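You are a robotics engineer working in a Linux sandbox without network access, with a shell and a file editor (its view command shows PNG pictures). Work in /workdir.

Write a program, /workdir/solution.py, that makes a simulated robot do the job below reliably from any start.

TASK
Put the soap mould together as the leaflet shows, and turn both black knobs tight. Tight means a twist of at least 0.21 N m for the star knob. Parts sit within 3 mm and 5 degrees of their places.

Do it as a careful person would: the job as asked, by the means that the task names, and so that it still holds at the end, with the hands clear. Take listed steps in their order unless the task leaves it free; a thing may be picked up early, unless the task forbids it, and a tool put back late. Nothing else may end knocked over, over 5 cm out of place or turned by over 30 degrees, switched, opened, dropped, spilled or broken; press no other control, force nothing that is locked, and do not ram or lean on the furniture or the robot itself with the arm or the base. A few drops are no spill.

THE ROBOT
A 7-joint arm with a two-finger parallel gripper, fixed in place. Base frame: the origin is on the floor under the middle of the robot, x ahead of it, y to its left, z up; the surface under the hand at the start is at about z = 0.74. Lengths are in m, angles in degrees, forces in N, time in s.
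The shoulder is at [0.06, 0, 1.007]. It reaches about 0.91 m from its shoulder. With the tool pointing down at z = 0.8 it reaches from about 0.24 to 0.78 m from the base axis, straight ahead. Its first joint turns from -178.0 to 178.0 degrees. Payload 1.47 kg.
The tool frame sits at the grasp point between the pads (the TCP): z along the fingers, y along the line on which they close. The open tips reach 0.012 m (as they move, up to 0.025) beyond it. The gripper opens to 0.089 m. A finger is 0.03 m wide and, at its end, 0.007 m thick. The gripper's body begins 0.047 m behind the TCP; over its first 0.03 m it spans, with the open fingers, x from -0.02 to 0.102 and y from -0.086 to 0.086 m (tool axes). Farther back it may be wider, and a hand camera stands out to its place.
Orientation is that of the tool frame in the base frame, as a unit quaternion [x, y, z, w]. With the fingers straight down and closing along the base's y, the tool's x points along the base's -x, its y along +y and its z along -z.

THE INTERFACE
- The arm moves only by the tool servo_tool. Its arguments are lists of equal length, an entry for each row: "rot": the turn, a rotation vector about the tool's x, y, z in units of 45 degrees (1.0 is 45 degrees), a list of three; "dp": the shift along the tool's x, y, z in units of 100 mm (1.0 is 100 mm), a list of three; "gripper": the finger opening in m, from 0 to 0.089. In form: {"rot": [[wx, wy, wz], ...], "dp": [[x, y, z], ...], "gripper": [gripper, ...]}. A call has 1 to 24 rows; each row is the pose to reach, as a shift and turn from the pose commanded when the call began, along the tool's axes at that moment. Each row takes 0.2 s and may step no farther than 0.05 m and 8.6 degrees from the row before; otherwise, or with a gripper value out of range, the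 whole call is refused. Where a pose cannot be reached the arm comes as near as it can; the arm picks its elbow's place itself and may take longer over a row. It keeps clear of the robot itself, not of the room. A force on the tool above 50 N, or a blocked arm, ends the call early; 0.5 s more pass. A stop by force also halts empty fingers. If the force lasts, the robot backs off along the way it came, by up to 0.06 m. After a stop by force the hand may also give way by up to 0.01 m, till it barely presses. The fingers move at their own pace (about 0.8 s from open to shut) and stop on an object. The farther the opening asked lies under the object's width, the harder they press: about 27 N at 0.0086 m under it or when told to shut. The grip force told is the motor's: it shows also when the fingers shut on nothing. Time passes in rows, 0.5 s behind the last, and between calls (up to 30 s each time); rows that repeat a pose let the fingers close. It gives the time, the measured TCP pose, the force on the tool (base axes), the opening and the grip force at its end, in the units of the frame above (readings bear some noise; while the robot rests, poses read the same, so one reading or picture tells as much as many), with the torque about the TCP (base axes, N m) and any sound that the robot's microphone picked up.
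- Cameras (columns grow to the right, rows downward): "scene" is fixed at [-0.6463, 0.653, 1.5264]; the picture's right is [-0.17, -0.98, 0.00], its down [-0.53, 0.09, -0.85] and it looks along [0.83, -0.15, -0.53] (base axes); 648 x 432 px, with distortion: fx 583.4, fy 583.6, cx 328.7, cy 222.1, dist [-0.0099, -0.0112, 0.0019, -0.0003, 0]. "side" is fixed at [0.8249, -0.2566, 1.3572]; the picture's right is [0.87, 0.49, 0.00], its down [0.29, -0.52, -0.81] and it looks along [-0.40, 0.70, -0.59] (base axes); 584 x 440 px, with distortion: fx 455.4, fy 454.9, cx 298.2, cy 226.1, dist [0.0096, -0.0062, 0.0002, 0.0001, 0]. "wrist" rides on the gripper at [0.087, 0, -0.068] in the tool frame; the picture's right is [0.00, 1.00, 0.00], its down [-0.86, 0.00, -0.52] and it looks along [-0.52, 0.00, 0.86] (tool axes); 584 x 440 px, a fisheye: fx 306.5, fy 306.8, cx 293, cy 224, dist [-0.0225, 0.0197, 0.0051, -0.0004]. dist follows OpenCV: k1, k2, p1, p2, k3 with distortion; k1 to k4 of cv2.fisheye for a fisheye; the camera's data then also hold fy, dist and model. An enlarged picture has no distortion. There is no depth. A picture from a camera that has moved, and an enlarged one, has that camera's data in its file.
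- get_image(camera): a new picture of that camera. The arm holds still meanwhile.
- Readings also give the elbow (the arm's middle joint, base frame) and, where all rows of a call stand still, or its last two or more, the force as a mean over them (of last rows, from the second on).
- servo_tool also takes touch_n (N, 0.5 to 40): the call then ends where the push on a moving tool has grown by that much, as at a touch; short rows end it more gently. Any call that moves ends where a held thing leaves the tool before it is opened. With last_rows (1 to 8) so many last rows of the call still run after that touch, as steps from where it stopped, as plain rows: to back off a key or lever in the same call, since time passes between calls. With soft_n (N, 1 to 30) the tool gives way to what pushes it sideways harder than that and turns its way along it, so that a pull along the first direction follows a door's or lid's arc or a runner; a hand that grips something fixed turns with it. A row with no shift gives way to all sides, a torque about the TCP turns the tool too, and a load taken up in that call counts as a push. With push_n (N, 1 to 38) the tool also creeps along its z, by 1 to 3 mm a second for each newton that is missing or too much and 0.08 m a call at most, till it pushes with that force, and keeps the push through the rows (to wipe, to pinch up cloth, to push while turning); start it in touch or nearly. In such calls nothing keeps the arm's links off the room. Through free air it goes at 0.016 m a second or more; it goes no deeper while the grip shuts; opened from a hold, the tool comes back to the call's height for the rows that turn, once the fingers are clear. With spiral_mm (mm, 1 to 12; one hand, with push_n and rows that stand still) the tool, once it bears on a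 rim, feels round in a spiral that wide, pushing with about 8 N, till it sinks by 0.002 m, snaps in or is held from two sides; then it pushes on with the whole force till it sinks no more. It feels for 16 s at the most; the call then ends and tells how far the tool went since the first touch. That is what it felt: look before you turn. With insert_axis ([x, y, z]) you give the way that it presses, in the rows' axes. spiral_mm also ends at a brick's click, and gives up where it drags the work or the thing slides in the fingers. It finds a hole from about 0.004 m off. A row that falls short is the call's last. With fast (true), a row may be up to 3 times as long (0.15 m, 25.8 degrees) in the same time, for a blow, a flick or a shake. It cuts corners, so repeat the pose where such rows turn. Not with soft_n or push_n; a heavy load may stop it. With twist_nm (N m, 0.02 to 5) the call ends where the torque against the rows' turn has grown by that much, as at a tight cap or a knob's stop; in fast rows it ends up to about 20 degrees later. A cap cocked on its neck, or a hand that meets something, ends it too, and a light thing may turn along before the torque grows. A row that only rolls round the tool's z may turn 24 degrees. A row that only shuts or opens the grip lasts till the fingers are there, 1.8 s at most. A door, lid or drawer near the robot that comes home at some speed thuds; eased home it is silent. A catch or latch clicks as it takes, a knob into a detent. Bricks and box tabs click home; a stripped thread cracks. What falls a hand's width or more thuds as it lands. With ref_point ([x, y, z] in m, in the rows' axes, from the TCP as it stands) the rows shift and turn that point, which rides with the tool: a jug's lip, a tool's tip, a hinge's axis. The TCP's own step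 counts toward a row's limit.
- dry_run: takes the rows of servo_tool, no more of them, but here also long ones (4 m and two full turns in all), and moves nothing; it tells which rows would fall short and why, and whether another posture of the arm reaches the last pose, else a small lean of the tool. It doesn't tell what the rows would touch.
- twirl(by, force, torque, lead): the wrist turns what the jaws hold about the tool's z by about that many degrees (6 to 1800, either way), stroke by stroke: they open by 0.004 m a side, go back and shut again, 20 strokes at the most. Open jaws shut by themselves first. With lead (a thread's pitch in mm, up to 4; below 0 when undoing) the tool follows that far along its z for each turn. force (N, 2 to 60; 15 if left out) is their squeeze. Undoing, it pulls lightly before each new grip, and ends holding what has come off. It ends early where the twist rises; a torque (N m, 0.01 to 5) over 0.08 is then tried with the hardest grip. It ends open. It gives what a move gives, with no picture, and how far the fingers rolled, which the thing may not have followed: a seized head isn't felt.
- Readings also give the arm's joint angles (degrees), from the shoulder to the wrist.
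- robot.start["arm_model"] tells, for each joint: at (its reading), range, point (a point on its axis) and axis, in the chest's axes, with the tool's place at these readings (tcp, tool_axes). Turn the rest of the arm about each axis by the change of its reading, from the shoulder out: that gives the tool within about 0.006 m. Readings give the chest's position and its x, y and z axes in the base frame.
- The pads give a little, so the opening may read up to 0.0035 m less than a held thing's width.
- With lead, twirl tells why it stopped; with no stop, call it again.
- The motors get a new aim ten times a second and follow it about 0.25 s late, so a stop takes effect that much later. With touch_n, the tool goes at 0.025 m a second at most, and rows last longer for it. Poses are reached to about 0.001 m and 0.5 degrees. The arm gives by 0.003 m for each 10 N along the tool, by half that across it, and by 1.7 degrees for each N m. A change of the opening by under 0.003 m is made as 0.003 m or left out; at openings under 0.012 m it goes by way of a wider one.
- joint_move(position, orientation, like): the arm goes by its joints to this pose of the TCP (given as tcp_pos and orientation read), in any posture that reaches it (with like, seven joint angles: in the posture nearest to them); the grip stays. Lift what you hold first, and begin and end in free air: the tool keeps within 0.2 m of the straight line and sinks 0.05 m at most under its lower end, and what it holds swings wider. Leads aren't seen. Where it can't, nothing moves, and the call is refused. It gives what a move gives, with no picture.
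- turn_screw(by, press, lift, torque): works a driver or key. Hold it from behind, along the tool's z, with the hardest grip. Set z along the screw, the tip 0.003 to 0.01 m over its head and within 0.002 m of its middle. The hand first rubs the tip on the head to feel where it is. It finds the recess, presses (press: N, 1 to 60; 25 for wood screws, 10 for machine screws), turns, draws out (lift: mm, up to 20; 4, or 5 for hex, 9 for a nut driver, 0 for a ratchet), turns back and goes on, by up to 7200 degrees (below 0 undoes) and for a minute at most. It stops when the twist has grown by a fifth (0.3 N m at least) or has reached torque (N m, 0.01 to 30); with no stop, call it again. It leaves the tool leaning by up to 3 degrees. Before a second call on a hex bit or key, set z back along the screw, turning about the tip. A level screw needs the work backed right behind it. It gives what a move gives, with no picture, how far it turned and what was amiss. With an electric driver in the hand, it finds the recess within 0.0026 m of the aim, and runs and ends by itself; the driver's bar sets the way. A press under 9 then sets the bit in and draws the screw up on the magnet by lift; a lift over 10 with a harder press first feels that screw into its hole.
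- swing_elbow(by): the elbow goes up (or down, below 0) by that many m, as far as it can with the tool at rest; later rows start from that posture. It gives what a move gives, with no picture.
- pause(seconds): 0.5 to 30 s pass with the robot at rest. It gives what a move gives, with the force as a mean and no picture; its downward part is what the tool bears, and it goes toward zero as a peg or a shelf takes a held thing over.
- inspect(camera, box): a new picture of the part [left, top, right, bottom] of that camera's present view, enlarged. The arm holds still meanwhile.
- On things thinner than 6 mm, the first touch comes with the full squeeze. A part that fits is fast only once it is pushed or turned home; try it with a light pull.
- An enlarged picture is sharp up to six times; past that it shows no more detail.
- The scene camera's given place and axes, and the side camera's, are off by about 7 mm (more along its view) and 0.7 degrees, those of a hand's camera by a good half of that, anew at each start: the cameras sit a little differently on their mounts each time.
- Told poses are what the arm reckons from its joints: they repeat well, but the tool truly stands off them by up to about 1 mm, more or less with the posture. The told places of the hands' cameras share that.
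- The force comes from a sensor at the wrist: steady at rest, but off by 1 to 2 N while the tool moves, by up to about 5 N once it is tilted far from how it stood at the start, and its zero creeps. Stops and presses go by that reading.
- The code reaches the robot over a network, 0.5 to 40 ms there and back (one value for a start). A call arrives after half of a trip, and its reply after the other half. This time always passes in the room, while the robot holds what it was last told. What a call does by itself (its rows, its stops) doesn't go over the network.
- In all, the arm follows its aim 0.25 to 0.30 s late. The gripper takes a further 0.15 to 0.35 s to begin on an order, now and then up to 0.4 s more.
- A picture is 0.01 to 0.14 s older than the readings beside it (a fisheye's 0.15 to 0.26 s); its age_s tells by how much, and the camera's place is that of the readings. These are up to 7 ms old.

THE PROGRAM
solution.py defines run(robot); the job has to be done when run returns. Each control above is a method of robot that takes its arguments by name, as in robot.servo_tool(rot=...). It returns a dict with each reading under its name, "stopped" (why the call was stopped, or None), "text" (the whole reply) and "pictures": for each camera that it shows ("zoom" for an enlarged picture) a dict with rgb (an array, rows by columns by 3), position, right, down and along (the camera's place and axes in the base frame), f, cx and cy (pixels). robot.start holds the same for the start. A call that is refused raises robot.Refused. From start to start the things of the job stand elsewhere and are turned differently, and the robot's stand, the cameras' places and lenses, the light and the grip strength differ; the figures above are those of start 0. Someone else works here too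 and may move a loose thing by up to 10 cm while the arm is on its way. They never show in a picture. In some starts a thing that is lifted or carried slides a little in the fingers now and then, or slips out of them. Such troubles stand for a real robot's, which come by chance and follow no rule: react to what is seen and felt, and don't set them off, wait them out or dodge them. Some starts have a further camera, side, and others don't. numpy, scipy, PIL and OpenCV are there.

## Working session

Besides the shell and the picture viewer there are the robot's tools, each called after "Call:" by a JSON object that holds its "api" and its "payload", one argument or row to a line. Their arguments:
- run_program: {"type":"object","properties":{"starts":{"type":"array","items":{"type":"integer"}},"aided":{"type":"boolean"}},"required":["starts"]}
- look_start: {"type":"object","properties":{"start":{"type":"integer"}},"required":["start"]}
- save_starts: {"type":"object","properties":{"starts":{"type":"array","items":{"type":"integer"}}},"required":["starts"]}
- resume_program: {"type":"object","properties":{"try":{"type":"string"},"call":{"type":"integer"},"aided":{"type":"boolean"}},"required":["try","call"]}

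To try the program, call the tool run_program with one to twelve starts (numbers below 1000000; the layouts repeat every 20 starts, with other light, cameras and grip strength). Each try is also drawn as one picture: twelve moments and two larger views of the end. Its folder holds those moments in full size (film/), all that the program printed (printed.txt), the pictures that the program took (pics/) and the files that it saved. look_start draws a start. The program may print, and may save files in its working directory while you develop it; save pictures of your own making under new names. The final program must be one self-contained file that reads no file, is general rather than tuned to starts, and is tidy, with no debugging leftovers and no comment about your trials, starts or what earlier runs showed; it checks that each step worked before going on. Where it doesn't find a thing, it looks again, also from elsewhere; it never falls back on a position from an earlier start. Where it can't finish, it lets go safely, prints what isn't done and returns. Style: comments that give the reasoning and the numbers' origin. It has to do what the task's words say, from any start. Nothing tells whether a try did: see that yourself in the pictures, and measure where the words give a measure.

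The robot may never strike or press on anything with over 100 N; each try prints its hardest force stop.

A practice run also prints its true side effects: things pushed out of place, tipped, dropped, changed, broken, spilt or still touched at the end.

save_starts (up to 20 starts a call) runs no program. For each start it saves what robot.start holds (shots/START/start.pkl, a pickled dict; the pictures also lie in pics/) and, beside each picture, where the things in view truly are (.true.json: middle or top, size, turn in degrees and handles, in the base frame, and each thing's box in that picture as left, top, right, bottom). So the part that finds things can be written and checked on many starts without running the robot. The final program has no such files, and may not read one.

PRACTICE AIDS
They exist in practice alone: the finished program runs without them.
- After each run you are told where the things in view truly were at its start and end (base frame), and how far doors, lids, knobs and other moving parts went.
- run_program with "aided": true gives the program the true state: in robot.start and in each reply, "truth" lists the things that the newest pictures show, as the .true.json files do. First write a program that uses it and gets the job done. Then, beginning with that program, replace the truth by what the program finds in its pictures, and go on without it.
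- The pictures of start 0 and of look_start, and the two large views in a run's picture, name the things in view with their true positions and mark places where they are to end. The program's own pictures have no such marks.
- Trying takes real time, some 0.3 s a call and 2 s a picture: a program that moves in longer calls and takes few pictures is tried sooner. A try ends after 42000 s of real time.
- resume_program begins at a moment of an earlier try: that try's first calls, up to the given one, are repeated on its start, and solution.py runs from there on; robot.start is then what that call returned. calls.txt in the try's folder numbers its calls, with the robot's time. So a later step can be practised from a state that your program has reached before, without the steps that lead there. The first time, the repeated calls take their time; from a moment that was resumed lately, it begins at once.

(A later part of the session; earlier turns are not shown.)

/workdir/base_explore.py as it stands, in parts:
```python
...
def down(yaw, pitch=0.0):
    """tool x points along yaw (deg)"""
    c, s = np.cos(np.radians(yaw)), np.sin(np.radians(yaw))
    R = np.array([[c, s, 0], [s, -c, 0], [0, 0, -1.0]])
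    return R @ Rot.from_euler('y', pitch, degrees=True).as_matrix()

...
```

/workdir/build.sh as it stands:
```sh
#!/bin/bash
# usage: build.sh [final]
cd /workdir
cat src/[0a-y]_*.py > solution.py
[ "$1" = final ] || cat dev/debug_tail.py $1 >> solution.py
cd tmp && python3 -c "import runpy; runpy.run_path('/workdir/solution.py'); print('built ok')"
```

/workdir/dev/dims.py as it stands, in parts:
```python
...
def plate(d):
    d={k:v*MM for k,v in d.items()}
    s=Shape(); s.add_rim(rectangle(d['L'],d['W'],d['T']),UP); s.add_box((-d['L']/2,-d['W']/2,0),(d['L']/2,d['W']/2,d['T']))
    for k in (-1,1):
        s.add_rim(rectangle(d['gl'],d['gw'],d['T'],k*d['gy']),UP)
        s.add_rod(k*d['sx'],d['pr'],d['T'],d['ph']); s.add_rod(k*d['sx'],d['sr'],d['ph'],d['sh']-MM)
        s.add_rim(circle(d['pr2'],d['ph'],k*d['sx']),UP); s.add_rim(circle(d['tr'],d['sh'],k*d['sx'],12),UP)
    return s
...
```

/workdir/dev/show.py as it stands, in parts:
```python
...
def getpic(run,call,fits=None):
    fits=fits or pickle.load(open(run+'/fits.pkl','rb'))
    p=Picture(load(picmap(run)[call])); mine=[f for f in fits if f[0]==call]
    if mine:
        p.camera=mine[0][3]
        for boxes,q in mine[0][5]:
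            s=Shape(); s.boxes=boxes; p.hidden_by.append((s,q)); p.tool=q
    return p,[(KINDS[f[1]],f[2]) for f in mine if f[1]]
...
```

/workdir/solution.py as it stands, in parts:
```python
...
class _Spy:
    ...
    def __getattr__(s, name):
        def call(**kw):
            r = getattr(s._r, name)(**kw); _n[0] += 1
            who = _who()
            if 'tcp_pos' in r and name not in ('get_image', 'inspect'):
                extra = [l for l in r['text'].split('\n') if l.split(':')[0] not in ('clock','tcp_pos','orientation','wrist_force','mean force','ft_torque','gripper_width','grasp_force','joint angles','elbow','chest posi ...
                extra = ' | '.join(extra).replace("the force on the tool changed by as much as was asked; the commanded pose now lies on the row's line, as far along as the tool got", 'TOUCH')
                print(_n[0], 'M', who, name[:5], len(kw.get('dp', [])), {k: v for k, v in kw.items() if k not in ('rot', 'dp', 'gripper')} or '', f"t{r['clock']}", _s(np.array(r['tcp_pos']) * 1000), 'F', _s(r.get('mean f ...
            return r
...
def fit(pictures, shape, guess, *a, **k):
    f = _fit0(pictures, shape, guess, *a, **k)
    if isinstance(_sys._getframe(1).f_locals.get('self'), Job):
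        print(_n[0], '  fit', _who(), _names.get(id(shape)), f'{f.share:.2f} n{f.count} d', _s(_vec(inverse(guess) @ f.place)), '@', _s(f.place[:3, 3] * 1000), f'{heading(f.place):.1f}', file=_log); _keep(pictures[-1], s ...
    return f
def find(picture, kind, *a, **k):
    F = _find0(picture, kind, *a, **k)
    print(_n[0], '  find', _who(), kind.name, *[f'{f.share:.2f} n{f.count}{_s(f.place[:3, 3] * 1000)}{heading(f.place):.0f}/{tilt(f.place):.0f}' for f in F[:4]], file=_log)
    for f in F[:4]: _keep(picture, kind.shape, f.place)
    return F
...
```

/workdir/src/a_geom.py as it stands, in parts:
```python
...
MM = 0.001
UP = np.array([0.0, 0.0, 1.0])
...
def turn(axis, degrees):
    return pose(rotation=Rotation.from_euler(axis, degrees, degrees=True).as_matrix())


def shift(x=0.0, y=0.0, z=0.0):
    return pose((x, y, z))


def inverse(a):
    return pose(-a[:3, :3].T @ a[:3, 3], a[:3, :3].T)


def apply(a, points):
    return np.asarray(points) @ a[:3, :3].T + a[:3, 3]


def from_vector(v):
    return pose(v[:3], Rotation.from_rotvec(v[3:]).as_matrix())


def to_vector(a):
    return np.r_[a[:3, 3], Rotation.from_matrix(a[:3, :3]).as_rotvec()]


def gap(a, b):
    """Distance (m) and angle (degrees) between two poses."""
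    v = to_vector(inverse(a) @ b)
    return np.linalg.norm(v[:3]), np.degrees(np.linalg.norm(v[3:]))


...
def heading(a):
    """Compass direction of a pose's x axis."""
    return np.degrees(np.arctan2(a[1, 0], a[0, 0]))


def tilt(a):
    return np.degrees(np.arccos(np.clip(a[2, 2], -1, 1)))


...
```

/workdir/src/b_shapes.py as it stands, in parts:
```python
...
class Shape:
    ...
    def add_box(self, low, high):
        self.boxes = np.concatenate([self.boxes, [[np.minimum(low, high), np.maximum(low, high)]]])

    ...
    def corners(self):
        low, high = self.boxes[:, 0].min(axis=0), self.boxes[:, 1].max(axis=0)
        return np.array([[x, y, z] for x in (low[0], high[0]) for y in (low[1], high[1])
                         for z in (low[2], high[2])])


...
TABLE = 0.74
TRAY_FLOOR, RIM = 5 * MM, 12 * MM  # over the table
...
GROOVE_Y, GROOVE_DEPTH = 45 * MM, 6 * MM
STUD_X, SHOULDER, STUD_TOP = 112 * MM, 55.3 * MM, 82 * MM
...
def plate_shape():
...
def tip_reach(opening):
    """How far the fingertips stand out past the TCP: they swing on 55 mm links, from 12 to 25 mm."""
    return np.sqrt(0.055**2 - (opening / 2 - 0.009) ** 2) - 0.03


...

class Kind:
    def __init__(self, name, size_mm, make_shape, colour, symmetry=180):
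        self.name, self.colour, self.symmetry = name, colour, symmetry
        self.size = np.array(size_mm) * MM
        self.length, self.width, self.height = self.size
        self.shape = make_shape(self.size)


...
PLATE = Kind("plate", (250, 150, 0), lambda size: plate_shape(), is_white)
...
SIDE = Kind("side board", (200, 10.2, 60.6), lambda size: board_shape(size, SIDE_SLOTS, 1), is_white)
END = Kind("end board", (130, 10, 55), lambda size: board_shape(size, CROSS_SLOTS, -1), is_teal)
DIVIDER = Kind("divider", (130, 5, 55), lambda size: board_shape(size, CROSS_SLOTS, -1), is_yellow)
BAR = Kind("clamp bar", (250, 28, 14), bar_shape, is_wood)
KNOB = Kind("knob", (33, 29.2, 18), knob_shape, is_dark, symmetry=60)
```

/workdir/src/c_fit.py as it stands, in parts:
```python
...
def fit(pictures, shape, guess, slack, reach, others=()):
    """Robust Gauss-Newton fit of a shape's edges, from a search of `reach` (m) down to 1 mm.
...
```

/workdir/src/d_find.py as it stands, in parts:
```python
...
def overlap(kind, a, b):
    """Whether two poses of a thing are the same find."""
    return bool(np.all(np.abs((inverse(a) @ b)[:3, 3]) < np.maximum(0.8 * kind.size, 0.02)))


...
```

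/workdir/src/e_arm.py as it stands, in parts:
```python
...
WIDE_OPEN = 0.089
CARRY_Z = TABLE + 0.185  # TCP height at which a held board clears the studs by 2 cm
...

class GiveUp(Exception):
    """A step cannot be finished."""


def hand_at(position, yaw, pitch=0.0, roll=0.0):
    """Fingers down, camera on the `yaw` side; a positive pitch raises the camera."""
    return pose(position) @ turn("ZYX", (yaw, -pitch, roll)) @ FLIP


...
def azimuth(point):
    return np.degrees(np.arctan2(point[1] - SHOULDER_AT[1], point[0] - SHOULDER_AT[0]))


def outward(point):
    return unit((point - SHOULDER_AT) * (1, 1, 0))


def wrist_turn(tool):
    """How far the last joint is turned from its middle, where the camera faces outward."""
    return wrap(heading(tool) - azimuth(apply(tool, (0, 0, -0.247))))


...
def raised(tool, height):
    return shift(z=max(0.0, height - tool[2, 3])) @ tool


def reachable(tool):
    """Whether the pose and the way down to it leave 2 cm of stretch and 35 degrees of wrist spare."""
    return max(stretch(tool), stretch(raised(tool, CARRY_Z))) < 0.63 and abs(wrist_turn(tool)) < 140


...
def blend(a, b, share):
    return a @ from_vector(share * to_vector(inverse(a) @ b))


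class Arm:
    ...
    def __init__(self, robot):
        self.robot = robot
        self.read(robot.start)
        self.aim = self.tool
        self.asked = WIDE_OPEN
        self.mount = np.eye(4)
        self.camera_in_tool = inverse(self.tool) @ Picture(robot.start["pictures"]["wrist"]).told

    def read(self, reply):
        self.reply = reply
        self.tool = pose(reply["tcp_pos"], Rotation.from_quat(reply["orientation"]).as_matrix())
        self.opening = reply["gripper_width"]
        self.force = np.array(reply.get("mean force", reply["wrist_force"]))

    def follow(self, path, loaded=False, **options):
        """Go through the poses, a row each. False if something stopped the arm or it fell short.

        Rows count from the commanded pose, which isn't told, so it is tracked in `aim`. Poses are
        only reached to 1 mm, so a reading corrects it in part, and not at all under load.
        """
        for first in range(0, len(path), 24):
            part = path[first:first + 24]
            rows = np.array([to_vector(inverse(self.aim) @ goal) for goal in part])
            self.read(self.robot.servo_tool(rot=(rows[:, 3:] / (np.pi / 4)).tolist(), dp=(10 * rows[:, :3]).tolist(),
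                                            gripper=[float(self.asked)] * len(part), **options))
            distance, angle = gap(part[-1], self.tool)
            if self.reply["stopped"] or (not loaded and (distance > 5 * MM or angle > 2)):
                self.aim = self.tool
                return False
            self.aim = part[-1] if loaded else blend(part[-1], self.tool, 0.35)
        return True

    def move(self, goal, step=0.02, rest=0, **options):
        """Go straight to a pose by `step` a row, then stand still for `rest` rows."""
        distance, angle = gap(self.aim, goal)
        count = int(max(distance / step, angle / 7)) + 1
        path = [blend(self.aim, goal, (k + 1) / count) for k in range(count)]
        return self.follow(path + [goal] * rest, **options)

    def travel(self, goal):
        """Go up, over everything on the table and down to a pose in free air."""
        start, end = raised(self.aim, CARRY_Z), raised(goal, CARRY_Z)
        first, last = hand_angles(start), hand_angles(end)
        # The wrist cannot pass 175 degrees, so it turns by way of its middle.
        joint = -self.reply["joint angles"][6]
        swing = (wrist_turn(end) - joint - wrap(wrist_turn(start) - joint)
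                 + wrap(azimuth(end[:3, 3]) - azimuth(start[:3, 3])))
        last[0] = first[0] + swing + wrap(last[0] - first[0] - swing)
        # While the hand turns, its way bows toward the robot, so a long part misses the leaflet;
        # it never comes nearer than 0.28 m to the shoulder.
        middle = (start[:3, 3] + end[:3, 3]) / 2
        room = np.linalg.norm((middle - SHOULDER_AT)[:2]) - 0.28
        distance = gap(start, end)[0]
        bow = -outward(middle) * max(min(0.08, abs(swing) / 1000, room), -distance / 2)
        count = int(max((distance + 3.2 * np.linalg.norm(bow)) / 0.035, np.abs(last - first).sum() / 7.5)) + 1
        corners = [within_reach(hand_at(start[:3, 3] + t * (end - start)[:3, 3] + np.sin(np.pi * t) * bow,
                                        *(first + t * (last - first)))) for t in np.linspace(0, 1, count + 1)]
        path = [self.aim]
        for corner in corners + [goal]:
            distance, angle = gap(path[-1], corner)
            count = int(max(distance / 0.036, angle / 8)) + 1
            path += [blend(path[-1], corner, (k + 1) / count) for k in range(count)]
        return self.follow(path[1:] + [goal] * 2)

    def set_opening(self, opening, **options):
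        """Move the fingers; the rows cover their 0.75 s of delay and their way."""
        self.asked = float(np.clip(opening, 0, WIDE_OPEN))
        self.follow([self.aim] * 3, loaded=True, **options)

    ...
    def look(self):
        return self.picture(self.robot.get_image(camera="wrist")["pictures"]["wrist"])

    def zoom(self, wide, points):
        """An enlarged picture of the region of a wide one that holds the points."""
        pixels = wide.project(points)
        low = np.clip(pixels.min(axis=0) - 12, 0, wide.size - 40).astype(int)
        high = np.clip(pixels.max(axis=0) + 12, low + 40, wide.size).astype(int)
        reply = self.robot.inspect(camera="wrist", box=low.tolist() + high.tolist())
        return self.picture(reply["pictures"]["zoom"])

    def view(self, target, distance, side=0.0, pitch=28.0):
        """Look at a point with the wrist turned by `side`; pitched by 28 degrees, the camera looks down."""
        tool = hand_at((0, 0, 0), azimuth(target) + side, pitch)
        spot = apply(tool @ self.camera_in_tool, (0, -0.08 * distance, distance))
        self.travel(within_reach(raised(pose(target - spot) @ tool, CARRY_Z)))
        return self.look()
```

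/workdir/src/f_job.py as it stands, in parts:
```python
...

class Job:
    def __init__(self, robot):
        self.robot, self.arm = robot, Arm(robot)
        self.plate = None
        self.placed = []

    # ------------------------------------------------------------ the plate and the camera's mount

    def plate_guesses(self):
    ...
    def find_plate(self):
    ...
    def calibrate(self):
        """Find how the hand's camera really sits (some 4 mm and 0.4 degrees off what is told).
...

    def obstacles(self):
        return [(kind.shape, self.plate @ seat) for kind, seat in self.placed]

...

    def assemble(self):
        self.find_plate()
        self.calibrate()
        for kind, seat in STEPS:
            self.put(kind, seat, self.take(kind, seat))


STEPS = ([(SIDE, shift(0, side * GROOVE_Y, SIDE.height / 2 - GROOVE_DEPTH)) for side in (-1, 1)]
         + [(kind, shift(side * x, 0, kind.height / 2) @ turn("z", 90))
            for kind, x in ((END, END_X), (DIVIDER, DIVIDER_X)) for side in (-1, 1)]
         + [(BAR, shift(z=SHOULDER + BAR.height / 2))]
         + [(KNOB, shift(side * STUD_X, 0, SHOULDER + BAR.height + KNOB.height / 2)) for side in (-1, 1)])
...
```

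View /workdir/tmp/m.png

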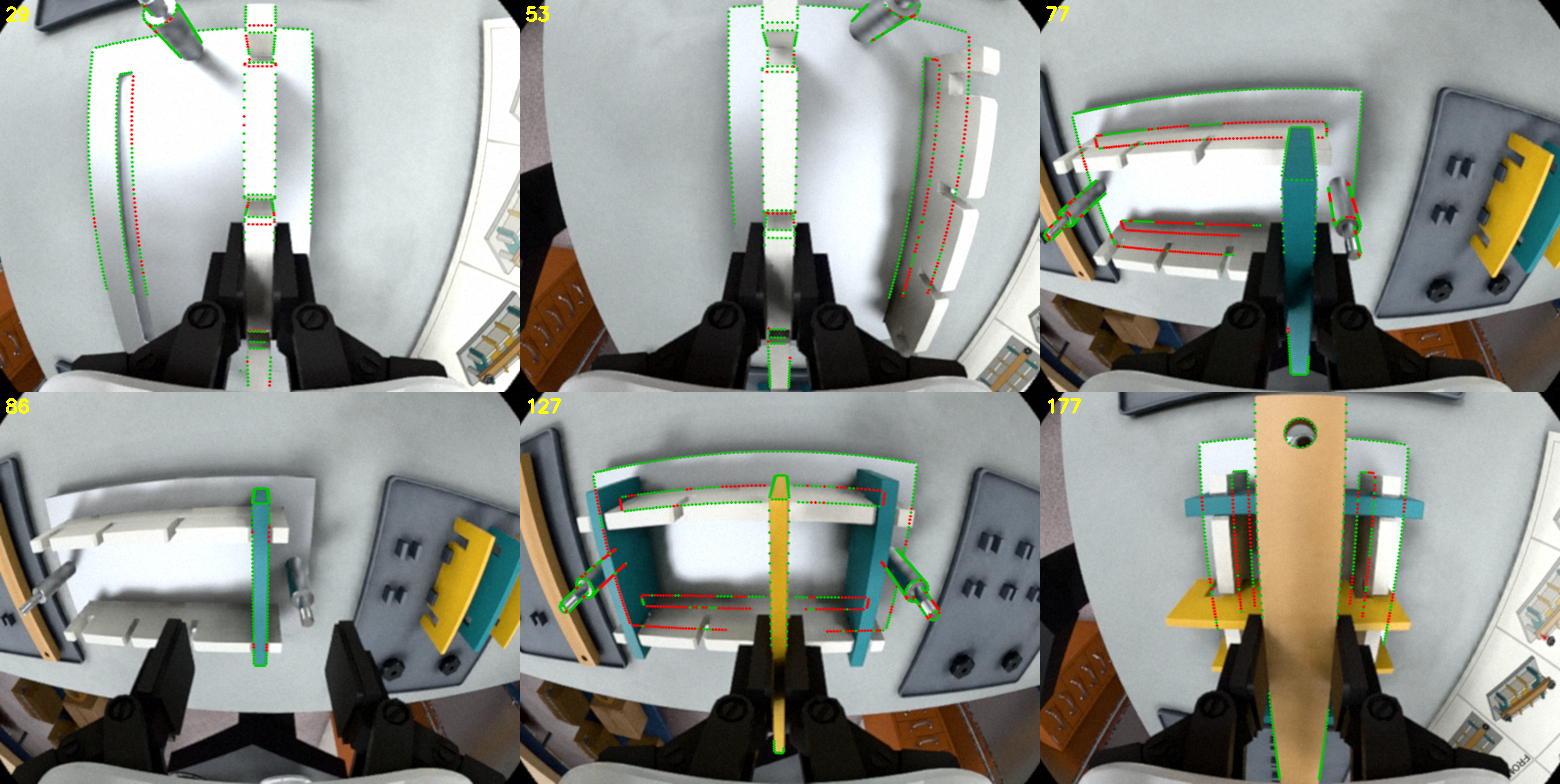

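```bash
cd /workdir && python3 - <<'EOF'
import re
p='src/e_arm.py'; s=open(p).read()
s=s.replace('''class GiveUp(Exception):
    """A step cannot be finished."""
''','''class GiveUp(Exception):
    """A step cannot be finished."""


class Retry(Exception):
    """An attempt went wrong in a way that another may mend."""
''')
s=s.replace('''        self.asked = WIDE_OPEN
        self.mount''','''        self.asked = WIDE_OPEN
        self.held_width = None
        self.mount''')
s=s.replace('''            if self.reply["stopped"] or (not loaded and (distance > 5 * MM or angle > 2)):
                self.aim = self.tool
                return False
            self.aim = part[-1] if loaded else blend(part[-1], self.tool, 0.35)
        return True
''','''            short = self.reply["stopped"] or (not loaded and (distance > 5 * MM or angle > 2))
            self.aim = blend(part[-1], self.tool, 1 if short else 0 if loaded else 0.35)
            if self.held_width and self.opening < min(self.held_width - 2 * MM, 0.8 * self.held_width):
                self.held_width = None
                raise Retry("it slipped out of the fingers")
            if short:
                return False
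        return True
''')
s=s.replace('''        return self.follow(path[1:] + [goal] * 2)
''','''        if not self.follow(path[1:] + [goal] * 2):
            raise Retry("the arm was held up on its way")
''')
s=s.replace('''    def view(self, target, distance, side=0.0, pitch=28.0):
        """Look at a point with the wrist turned by `side`; pitched by 28 degrees, the camera looks down."""
        tool = hand_at((0, 0, 0), azimuth(target) + side, pitch)
        spot = apply(tool @ self.camera_in_tool, (0, -0.08 * distance, distance))
''','''    def view(self, target, distance, side=0.0, pitch=22.0):
        """Look at a point with the wrist turned by `side`.

        The fingers hide parts of the picture's lower half, so the point is put 12 degrees over its middle.
        """
        if not self.held_width:
            self.asked = WIDE_OPEN
        tool = hand_at((0, 0, 0), azimuth(target) + side, pitch)
        spot = apply(tool @ self.camera_in_tool, (0, -0.2 * distance, distance))
''')
open(p,'w').write(s)

p='src/c_fit.py'; s=open(p).read()
s=s.rstrip('\n')+'''


def refit(picture, shape, guess, slack, others=(), reach=3 * MM):
    """A fit near a guess; if it is poor, the best of fits begun up to three slacks away."""
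    best = fit([picture], shape, guess, slack, reach, others)
    if best.share < 0.85:
        free = [axis for axis in range(6) if slack[axis] >= 2]
        for size in (1.5, -1.5, 3, -3):
            for axis in free:
                step = np.eye(6)[axis] * size * slack[axis] * (MM if axis < 3 else np.radians(1))
                other = fit([picture], shape, guess @ from_vector(step), slack, 2 * reach, others)
                if other.share > best.share + 0.03 and other.count > 0.7 * best.count:
                    best = other
    return best


'''
open(p,'w').write(s)

p='src/f_job.py'; s=open(p).read()
head=s[:s.index('    def obstacles(self):')]
head=head.replace('''        self.placed = []
''','''        self.mould = Kind("mould", PLATE.size / MM, lambda size: plate_shape(), anything)
        self.placed = []
        self.last_seen = {}
''').replace('''class Job:''','''SURE = 0.68  # share of its edges that a thing must show in a close view; wrong fits stay under it


class Job:''')
s=head+'''    def look_at_mould(self, held=()):
        """A picture in which the mould is measured afresh; if it has been moved, it is sought."""
        picture = self.arm.look()
        others = [(kind.shape, picture.tool @ inverse(grip)) for kind, grip in held]
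        found = refit(picture, self.mould.shape, self.plate, (3, 3, 0.5, 0.05, 0.05, 1), others)
        if found.share < SURE:
            self.seek_mould()
            return None
        self.plate = found.place
        return picture

    def seek_mould(self):
        spot = self.plate[:3, 3]
        for side in (0, 70, -70):
            picture = self.arm.view(spot, 0.36, side)
            found = find(picture, self.mould, shift(z=spot[2]), spot, 0.16, (10, 10, 1, 0.1, 0.1, 3), cell=2 * MM)
            if found and found[0].share > 0.6:
                place = found[0].place
                self.plate = place @ turn("z", 180 * round(heading(inverse(self.plate) @ place) / 180))
                return
        raise GiveUp("the mould is no longer in sight")

    def scenery(self):
        return [(self.mould.shape, self.plate)]

    # ------------------------------------------------------------ finding the parts

    def rests(self, kind):
        """How a part stands when it is ready to be taken, and how far it may differ from that."""
        if kind is BAR:
            return shift(z=TABLE + 15 * MM), (5, 5, 7, 8, 3, 3)
        return shift(z=TABLE + TRAY_FLOOR + kind.height / 2), (5, 5, 1.5, 1, 0.5, 10 if kind is KNOB else 3)

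    def loose(self, picture, kind, spot, radius):
        rest, slack = self.rests(kind)
        return [f for f in find(picture, kind, rest, spot, radius, slack, self.scenery())
                if not any(k is kind and overlap(k, self.plate @ seat, f.place) for k, seat in self.placed)]

    def spots(self, kind):
        """Where to look: where such a part was seen last, beside the plate, then farther round it."""
        yield from self.last_seen.get(kind, [])
        middle = self.plate[:3, 3]
        out = outward(middle)
        left = np.cross(UP, out) * (1 if kind in (SIDE, BAR) else -1)
        for across, ahead in ((0.29, -0.02), (-0.29, -0.02), (0, -0.05), (0.42, -0.1), (0.3, -0.2), (0.35, 0.08)):
            yield middle + across * left + ahead * out

    def search(self, kind):
        """A loose part's pose, confirmed in a close view from above, and that view."""
        for spot in self.spots(kind):
            hints = [f for f in self.loose(self.arm.view(spot, 0.38), kind, spot, 0.24) if f.share > 0.6]
            for hint in hints[:2]:
                picture = self.arm.view(hint.place[:3, 3], 0.27)
                found = self.loose(picture, kind, hint.place[:3, 3], 0.03)
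                if found and found[0].share > SURE:
                    self.last_seen[kind] = [hint.place[:3, 3]]
                    return found[0].place, picture
        raise GiveUp(f"no {kind.name} is in sight")

    # ------------------------------------------------------------ taking a part

    def plan_grip(self, kind, place, seat):
        """The cheapest tool pose in the part's frame that reaches both the part and its seat."""
        offsets = {SIDE: [0.005], END: [0.021], DIVIDER: [0.0], BAR: [0.03], KNOB: [0.0]}[kind]
        options = []
        for spin in range(0, 360, kind.symmetry):
            for offset in offsets:
                for pitch in range(0, 1 if kind is KNOB else 41, 5):
                    depth = {BAR: 10 * MM, KNOB: 14 * MM, END: (14 if pitch else 22) * MM}.get(kind, 22 * MM)
                    sink = depth - (0.015 * np.sin(np.radians(pitch)) if kind is BAR else 0)
                    grip = (turn("z", spin) @ hand_at((offset, 0, kind.height / 2 - sink), 0, pitch)
                            @ shift(z=-tip_reach(kind.width)))
                    goal = self.goal(kind, seat, grip)
                    if reachable(place @ grip) and reachable(goal):
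                        cost = 20 * pitch + abs(wrist_turn(place @ grip)) + abs(wrist_turn(goal))
                        options.append((cost, len(options), grip))
        if not options:
            raise GiveUp(f"the {kind.name} is out of reach")
        return min(options)[2]

    def goal(self, kind, seat, grip):
        """The tool pose that seats a held part, whichever way round suits the arm."""
        goals = [self.plate @ seat @ turn("z", spin) @ grip for spin in range(0, 360, kind.symmetry)]
        return min(goals, key=lambda goal: (not reachable(goal), abs(wrist_turn(goal))))

    def measure(self, kind, guess, slack, picture=None):
        """Fit a part near a guess; a knob is small and dark, and gets an enlarged picture."""
        picture = picture or self.arm.look()
        if kind is KNOB:
            picture = self.arm.zoom(picture, apply(guess, 1.2 * kind.shape.corners()))
        return refit(picture, kind.shape, guess, slack, self.scenery())

    def take(self, kind, seat):
        arm = self.arm
        place, picture = self.search(kind)
        grip = self.plan_grip(kind, place, seat)
        arm.asked = kind.width + 0.024
        arm.travel(place @ grip @ shift(z=-0.045))
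        found = self.measure(kind, place, self.rests(kind)[1])
        if found.share < SURE:
            raise Retry("it is no longer where it was")
        arm.asked = kind.width + 0.012
        arm.move(found.place @ grip @ shift(z=-0.028), rest=2)
        if not arm.move(found.place @ grip, 4 * MM, touch_n=5):
            raise Retry("the fingers met something")
        arm.set_opening(0)
        if abs(arm.opening - kind.width) > (4 if kind is KNOB else 1.5) * MM:
            raise Retry("the grip has the wrong width")
        arm.held_width = arm.opening
        arm.move(shift(z=0.025) @ arm.aim, 6 * MM, rest=2)
        return self.held(kind, grip)

    def held(self, kind, grip, picture=None):
        """The tool's pose in the frame of the part that it holds, as the camera sees it now."""
        picture = picture or self.arm.look()
        found = self.measure(kind, picture.tool @ inverse(grip), (4, 0.7, 4, 0.3, 3, 0.5), picture)
        if found.share < 0.6:
            raise Retry("it does not sit in the fingers as it should")
        return inverse(found.place) @ picture.tool

    # ------------------------------------------------------------ putting it in

    def hover(self, kind, seat, grip, entry):
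        """Line the held part up over its seat, by pictures that show both; returns its grip."""
        arm = self.arm
        for _ in range(6):
            picture = self.look_at_mould([(kind, grip)])
            if picture is None:
                arm.travel(raised(self.plate @ seat @ grip, CARRY_Z))
                continue
            grip = self.held(kind, grip, picture)
            goal = shift(z=entry + 6 * MM) @ self.plate @ seat @ grip
            distance, angle = gap(picture.tool, goal)
            if distance < 3 * MM and angle < 1.5:
                arm.move(shift(z=-3 * MM) @ goal, rest=1)
                return grip
            arm.move(goal, 0.012, rest=2)
        raise Retry("it could not be lined up")

    def insert(self, kind, seat, grip):
        arm = self.arm
        entry = {SIDE: GROOVE_DEPTH, BAR: STUD_TOP - SHOULDER, KNOB: STUD_TOP - SHOULDER - BAR.height}.get(kind, 0.055)
        goal = self.goal(kind, seat, grip)
        seat = inverse(self.plate) @ goal @ inverse(grip)
        arm.travel(raised(goal, CARRY_Z))
        for _ in range(4):
            grip = self.hover(kind, seat, grip, entry)
            goal = self.plate @ seat @ grip
            arm.move(shift(z=-3 * MM) @ goal, min(2.7 * MM, entry / 4), touch_n=5)
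            short = arm.tool[2, 3] - goal[2, 3]
            print("PUT", kind.name, np.round(to_vector(inverse(goal) @ arm.tool)[:3] * 1000, 1))
            if short < (9.5 if kind is KNOB else 2) * MM:
                return
            arm.move(shift(z=entry + 6 * MM) @ goal, 6 * MM, rest=2)
        raise Retry("it would not go in")

    def let_go(self):
        """Open a little, draw the fingers off along their length and rise."""
        arm = self.arm
        arm.held_width = None
        arm.move(arm.tool, loaded=True)
        arm.set_opening(arm.opening + 5 * MM)
        arm.move(shift(z=0.04) @ arm.aim, 8 * MM)

    def tighten(self):
        arm = self.arm
        arm.held_width = None
        for _ in range(5):
            arm.read(self.robot.twirl(by=1800, force=20, torque=0.3, lead=1.25))
            arm.aim, arm.asked = arm.tool, arm.opening
            if arm.reply["stopped"]:
                break

    def fit_part(self, kind, seat):
        arm = self.arm
        self.insert(kind, seat, self.take(kind, seat))
        if kind is KNOB:
            self.tighten()
        self.let_go()
        arm.asked = 0.06
        arm.move(shift(z=0.04) @ arm.aim, rest=2)
        picture = self.look_at_mould()
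        found = self.measure(kind, self.plate @ seat, (2, 2, 2, 1, 1, 12 if kind is KNOB else 1), picture)

    def assemble(self):
        self.find_plate()
        if not self.calibrate():
            print("CALIB FAILED")
        for kind, seat in STEPS:
            for _ in range(4):
                try:
                    self.fit_part(kind, seat)
                    break
                except Retry as trouble:
                    print(f"RETRY {kind.name}: {trouble}")
                    self.robot.get_image(camera="scene")
                    self.arm.look()
                    if self.arm.held_width:
                        raise GiveUp("holding")
                    self.let_go()
            else:
                raise GiveUp("attempts")
            self.placed.append((kind, seat))
            for low, high in kind.shape.boxes:
                self.mould.shape.add_box(apply(seat, low), apply(seat, high))


'''+s[s.index('STEPS = '):]
open(p,'w').write(s)

p='src/b_shapes.py'; s=open(p).read()
s=s.replace('''class Kind:''','''def anything(red, blue, light):
    return np.ones_like(light)


class Kind:''')
open(p,'w').write(s)
EOF
cat > dev/debug_tail.py <<'EOF'


# ======== dev logging (not part of the final program)
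import pickle as _pk, sys as _sys, traceback as _tb
np.set_printoptions(suppress=True, linewidth=200, precision=1)
_log = open('log.txt', 'w', buffering=1); _n = [0]; _fits = []; _known = {}; _truths = {}
def _vec(a): v = to_vector(a); return np.r_[v[:3] * 1000, np.degrees(v[3:])]
def _s(v): return '[' + ' '.join(f'{x:.1f}' for x in v) + ']'
def _isjob(f): return any(isinstance(f.f_locals.get('self'), c) for c in Job.__mro__[:-1])
def _who():
    f = _sys._getframe(2); names = []
    while f:
        if _isjob(f): names.append(f.f_code.co_name)
        f = f.f_back
    return '<'.join(n for n in names[:2] if n not in ('assemble', 'fit_part'))
def _truth(r):
    if r.get('truth'): _truths[_n[0]] = r['truth']
    T = r.get('truth') or []
    for t in (T['things'] if isinstance(T, dict) else T):
        if 'centre' not in t: continue
        c = np.array(t['centre']); K = _known.setdefault(t['name'], [])
        if np.linalg.norm(c - r['tcp_pos']) < 0.06 and r['grasp_force'] > 5: continue
        if not any(np.linalg.norm(c - k) < 0.0025 for k in K):
            K.append(c)
            if _n[0]: print(_n[0], '  TRUE', t['name'], _s(c * 1000), t.get('yaw'), t.get('tilt'), file=_log)
class _Spy:
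    def __init__(s, r): s._r = r; s.start = r.start; s.Refused = r.Refused; _truth(r.start); s.last = r.start
    def __getattr__(s, name):
        def call(**kw):
            r = getattr(s._r, name)(**kw); _n[0] += 1
            who = _who()
            if 'tcp_pos' in r: s.last = r
            if name in ('get_image', 'inspect'): _truth({**s.last, **r})
            elif 'tcp_pos' in r:
                extra = [l for l in r['text'].split('\n') if l.split(':')[0] not in ('clock','tcp_pos','orientation','wrist_force','mean force','ft_torque','gripper_width','grasp_force','joint angles','elbow','chest position','chest axes','stops so far') and not l.startswith('joints allow')]
                extra = ' | '.join(extra).replace("the force on the tool changed by as much as was asked; the commanded pose now lies on the row's line, as far along as the tool got", 'TOUCH')
                print(_n[0], 'M', who, name[:5], len(kw.get('dp', [])), {k: v for k, v in kw.items() if k not in ('rot', 'dp', 'gripper')} or '', f"t{r['clock']:.0f}", _s(np.array(r['tcp_pos']) * 1000), 'F', _s(r.get('mean force', r['wrist_force'])), f"Tz{r['ft_torque'][2]} w{r['gripper_width']*1000:.1f} g{r['grasp_force']:.0f} j7:{r['joint angles'][6]:.0f}", '!! ' + extra if extra else '', file=_log)
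            return r
        return call
_refit0, _find0 = refit, find
_names = {id(k.shape): k.name for k in list(globals().values()) if isinstance(k, Kind)}
def _keep(p, shape, place): _fits.append((_n[0], _names.get(id(shape), 'plate'), place, p.camera, p.lens, [(s.boxes, q) for s, q in p.hidden_by]))
def refit(picture, shape, guess, *a, **k):
    f = _refit0(picture, shape, guess, *a, **k)
    if _isjob(_sys._getframe(1)):
        print(_n[0], '  fit', _who(), _names.get(id(shape), 'mould'), f'{f.share:.2f} n{f.count} d', _s(_vec(inverse(guess) @ f.place)), '@', _s(f.place[:3, 3] * 1000), f'{heading(f.place):.1f}', file=_log); _keep(picture, shape, f.place)
    return f
def find(picture, kind, *a, **k):
    F = _find0(picture, kind, *a, **k)
    print(_n[0], '  find', _who(), kind.name, *[f'{f.share:.2f} n{f.count}{_s(f.place[:3, 3] * 1000)}{heading(f.place):.0f}/{tilt(f.place):.0f}' for f in F[:3]], file=_log)
    for f in F[:3]: _keep(picture, kind.shape, f.place)
    return F
_print = print
def print(*a, file=None, **k):
    if file is None: _print(_n[0], 'PRINT', *a, file=_log)
    else: _print(*a, file=file)
_run0 = run
def run(robot):
    try: _run0(_Spy(robot))
    except Exception: _print('EXC', _tb.format_exc()[-400:], file=_log); _print(_tb.format_exc()[-100:])
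    finally: _pk.dump(_fits, open('fits.pkl', 'wb')); _pk.dump(_truths, open('truths.pkl', 'wb'))
EOF
./build.sh
```

```text
built ok
```

Call:
{"api": "run_program", "payload": {
  "starts": [2,3],
  "aided": true
}}

```text
start 2: the program ran to its end; ended at 726 s after 262 calls; force stops 0; side effects: none; picture: runs/010_start2/film.png
truly, at the start (base frame, m): soap mould plate middle [0.352, 0.515, 0.789], turned -44.0 degrees; mould side board middle [0.078, 0.752, 0.775], turned 48.0 degrees; mould end board middle [0.505, 0.356, 0.772], turned 43.0 degrees; mould divider middle [0.543, 0.315, 0.772], turned 43.0 degrees; mould side board middle [0.13, 0.705, 0.775], turned 48.0 degrees; mould end board middle [0.581, 0.274, 0.772], turned 43.0 degrees; mould divider middle [0.619, 0.233, 0.772], turned 43.0 degrees; wooden clamp bar middle [0.186, 0.655, 0.759], turned 48.0 degrees; star knob middle [0.434, 0.241, 0.754], turned -47.0 degrees; star knob middle [0.502, 0.168, 0.754], turned -47.0 degrees; second soap mould tray middle [0.526, 0.259, 0.749], turned -47.0 degrees; soap mould leaflet middle [0.594, 0.697, 0.873], turned -52.0 degrees
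truly, at the end (base frame, m): soap mould plate middle [0.351, 0.515, 0.789], turned -44.0 degrees; mould side board middle [0.383, 0.548, 0.782], turned 136.0 degrees; mould end board middle [0.411, 0.457, 0.785], turned 46.0 degrees; mould divider middle [0.372, 0.496, 0.785], turned 46.0 degrees; mould side board middle [0.32, 0.483, 0.782], turned 136.0 degrees; mould end board middle [0.292, 0.573, 0.785], turned 46.0 degrees; mould divider middle [0.332, 0.535, 0.785], turned 46.0 degrees; wooden clamp bar middle [0.351, 0.515, 0.82], turned 136.0 degrees; star knob middle [0.432, 0.437, 0.836], turned 159.0 degrees; star knob middle [0.271, 0.593, 0.836], turned -32.0 degrees; first soap mould tray middle [0.134, 0.702, 0.749], turned -42.0 degrees; soap mould leaflet middle [0.594, 0.697, 0.873], turned -52.0 degrees

start 3: the program ran to its end; ended at 672 s after 239 calls; force stops 0; side effects: none; picture: runs/010_start3/film.png
truly, at the start (base frame, m): soap mould plate middle [0.489, -0.061, 0.789], turned -170.0 degrees; mould side board middle [0.48, 0.37, 0.775], turned 0.0 degrees; mould end board middle [0.53, -0.21, 0.772], turned 0.0 degrees; mould divider middle [0.53, -0.266, 0.772], turned 0.0 degrees; mould side board middle [0.48, 0.3, 0.775], turned 0.0 degrees; mould end board middle [0.53, -0.322, 0.772], turned 0.0 degrees; mould divider middle [0.53, -0.378, 0.772], turned 0.0 degrees; wooden clamp bar middle [0.387, 0.165, 0.758], turned -148.0 degrees; star knob middle [0.4, -0.245, 0.754], turned -90.0 degrees; star knob middle [0.4, -0.345, 0.754], turned -90.0 degrees; second soap mould tray middle [0.48, -0.295, 0.749], turned -90.0 degrees; soap mould leaflet middle [0.78, 0.0, 0.873], turned -90.0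 degrees
truly, at the end (base frame, m): soap mould plate middle [0.489, -0.061, 0.789], turned -170.0 degrees; mould side board middle [0.498, -0.106, 0.782], turned 10.0 degrees; mould end board middle [0.571, -0.047, 0.785], turned -80.0 degrees; mould divider middle [0.462, -0.067, 0.785], turned -79.0 degrees; mould side board middle [0.481, -0.017, 0.782], turned 10.0 degrees; mould end board middle [0.408, -0.077, 0.785], turned -80.0 degrees; mould divider middle [0.517, -0.057, 0.785], turned -79.0 degrees; wooden clamp bar middle [0.488, -0.062, 0.82], turned -170.0 degrees; star knob middle [0.379, -0.081, 0.836], turned -37.0 degrees; star knob middle [0.599, -0.041, 0.836], turned -39.0 degrees; soap mould leaflet middle [0.78, 0.0, 0.873], turned -90.0 degrees; second soap mould tray middle [0.48, -0.295, 0.749], turned -90.0 degrees; first soap mould tray middle [0.48, 0.295, 0.749], turned -90.0 degrees
```

```bash
cd /workdir && cp solution.py tmp/sol_v1_dev.py && git init -q 2>/dev/null; printf 'runs\nshots\ntmp\npics\nstart0\n__pycache__\n' > .gitignore; git add -A >/dev/null 2>&1; git commit -qm v1 2>&1 | tail -1; cat > dev/sum.py <<'EOF'
# usage: sum.py RUNNO  -> compact per-start summary
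import sys,glob,re,numpy as np
for d in sorted(glob.glob(f'/workdir/runs/{int(sys.argv[1]):03d}_*'),key=lambda d:int(re.findall(r'start(\d+)',d)[0])):
    L=open(d+'/log.txt').read().split('\n'); lo={}
    out=[]
    for l in L:
        m=re.match(r'(\d+)   fit (\S*) (.*?) (\d\.\d\d) n(\d+)',l)
        if m:
            k=(m[2].split('<')[-1][:4]+':'+m[3][:4]); 
            if float(m[4])<lo.get(k,(9,))[0]: lo[k]=(float(m[4]),m[1])
        if re.search('RETRY|EXC|FAILED|GiveUp|Error|NOTE',l) or ('!!' in l and 'TOUCH' not in l and 'rolled' not in l): out.append('   '+re.sub(r'\{.*?\}','',l)[:260])
    puts=[l for l in L if 'PRINT PUT' in l]
    print(d.split('/')[-1],'puts',len(puts),'low:',*[f'{k}={v[0]}@{v[1]}' for k,v in lo.items() if v[0]<0.76])
    if out: print(*out[:int(sys.argv[2]) if len(sys.argv)>2 else 8],sep='\n')
EOF
python3 dev/sum.py 10; grep -h 'twirl\|PUT' runs/010_start2/log.txt runs/010_start3/log.txt| sed "s/{.*}//" | cut -c1-220
```

```text
bash: line 91: git: command not found
010_start2 puts 10 low: look:moul=0.58@166 held:knob=0.75@204
010_start3 puts 11 low: held:side=0.72@49 look:moul=0.63@176
29 PRINT PUT side board [-0.2  0.7 -0.6]
51 PRINT PUT side board [ 0.3  0.8 -0.1]
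73 PRINT PUT end board [ 0.1 -0.5 -0.2]
95 PRINT PUT end board [ 0.1  0.  -0.3]
117 PRINT PUT divider [ 0.3 -0.1 -0.7]
139 PRINT PUT divider [ 0.7 -0.3 -0.1]
161 PRINT PUT clamp bar [ 0.1  0.2 -0.1]
212 PRINT PUT knob [-0.2  0.3 -9.9]
223 PRINT PUT knob [-0.7  0.4 -7.5]
224 M tighten twirl 0  t417 [431.6 436.5 867.2] F [-0.4 -0.1 -0.8] Tz-0.01 w48.0 g0 j7:152 !! fingers rolled: 1080.0 | strokes: 7
225 M tighten twirl 0  t481 [431.3 436.4 864.6] F [-0.3 -0.3 -0.4] Tz-0.01 w48.0 g0 j7:162 !! fingers rolled: 910.0 | strokes: 6
226 M tighten twirl 0  t518 [431.0 437.2 863.6] F [-0.1 0.0 -0.7] Tz0.0 w48.0 g0 j7:108 !! fingers rolled: 308.0 | strokes: 4 | stopped: the twist at the wrist rose to the torque asked for
253 PRINT PUT knob [-0.2  0.3 -7.7]
254 M tighten twirl 0  t620 [271.0 592.6 860.2] F [-0.3 -0.3 -0.5] Tz-0.01 w48.0 g0 j7:175 !! fingers rolled: 1090.0 | strokes: 7
255 M tighten twirl 0  t684 [270.1 593.3 857.7] F [-0.1 0.0 -0.7] Tz0.0 w48.0 g0 j7:161 !! fingers rolled: 880.0 | strokes: 6
256 M tighten twirl 0  t720 [271.2 593.0 857.2] F [-0.6 0.1 -0.7] Tz0.0 w48.0 g0 j7:36 !! fingers rolled: 205.0 | strokes: 4 | stopped: the twist at the wrist rose to the torque asked for
31 PRINT PUT side board [ 0.4  0.1 -0.5]
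53 PRINT PUT side board [-0.1 -0.2 -4.8]
57 PRINT PUT side board [ 0.1  0.  -4.5]
61 PRINT PUT side board [-0.  -0.1 -0.1]
83 PRINT PUT end board [ 0.5 -0.9 -0.1]
105 PRINT PUT end board [ 0.3 -0.5 -0. ]
127 PRINT PUT divider [-0.4 -0.7 -0.3]
149 PRINT PUT divider [ 0.3 -0.6 -0.3]
171 PRINT PUT clamp bar [ 0.3  0.  -0.6]
200 PRINT PUT knob [ 0.2  0.3 -8.9]
201 M tighten twirl 0  t384 [378.9 -81.5 860.2] F [0.0 0.6 -0.1] Tz0.0 w46.9 g0 j7:142 !! fingers rolled: 1070.0 | strokes: 7
202 M tighten twirl 0  t448 [379.2 -82.1 857.2] F [-0.1 0.3 0.1] Tz0.0 w45.8 g0 j7:176 !! fingers rolled: 960.0 | strokes: 6
203 M tighten twirl 0  t472 [379.1 -81.1 856.7] F [0.0 0.4 0.2] Tz0.01 w45.8 g0 j7:91 !! fingers rolled: 127.0 | strokes: 3 | stopped: the twist at the wrist rose to the torque asked for
230 PRINT PUT knob [ 0.5  0.1 -8.7]
231 M tighten twirl 0  t575 [599.7 -41.5 859.3] F [-0.4 0.7 0.2] Tz0.0 w46.9 g0 j7:175 !! fingers rolled: 1100.0 | strokes: 7
232 M tighten twirl 0  t639 [599.4 -41.4 856.3] F [0.0 0.1 0.2] Tz0.01 w45.5 g0 j7:176 !! fingers rolled: 900.0 | strokes: 6
233 M tighten twirl 0  t667 [599.9 -40.9 854.8] F [0.0 0.2 0.1] Tz0.01 w45.5 g0 j7:135 !! fingers rolled: 155.0 | strokes: 3 | stopped: the twist at the wrist rose to the torque asked for
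```

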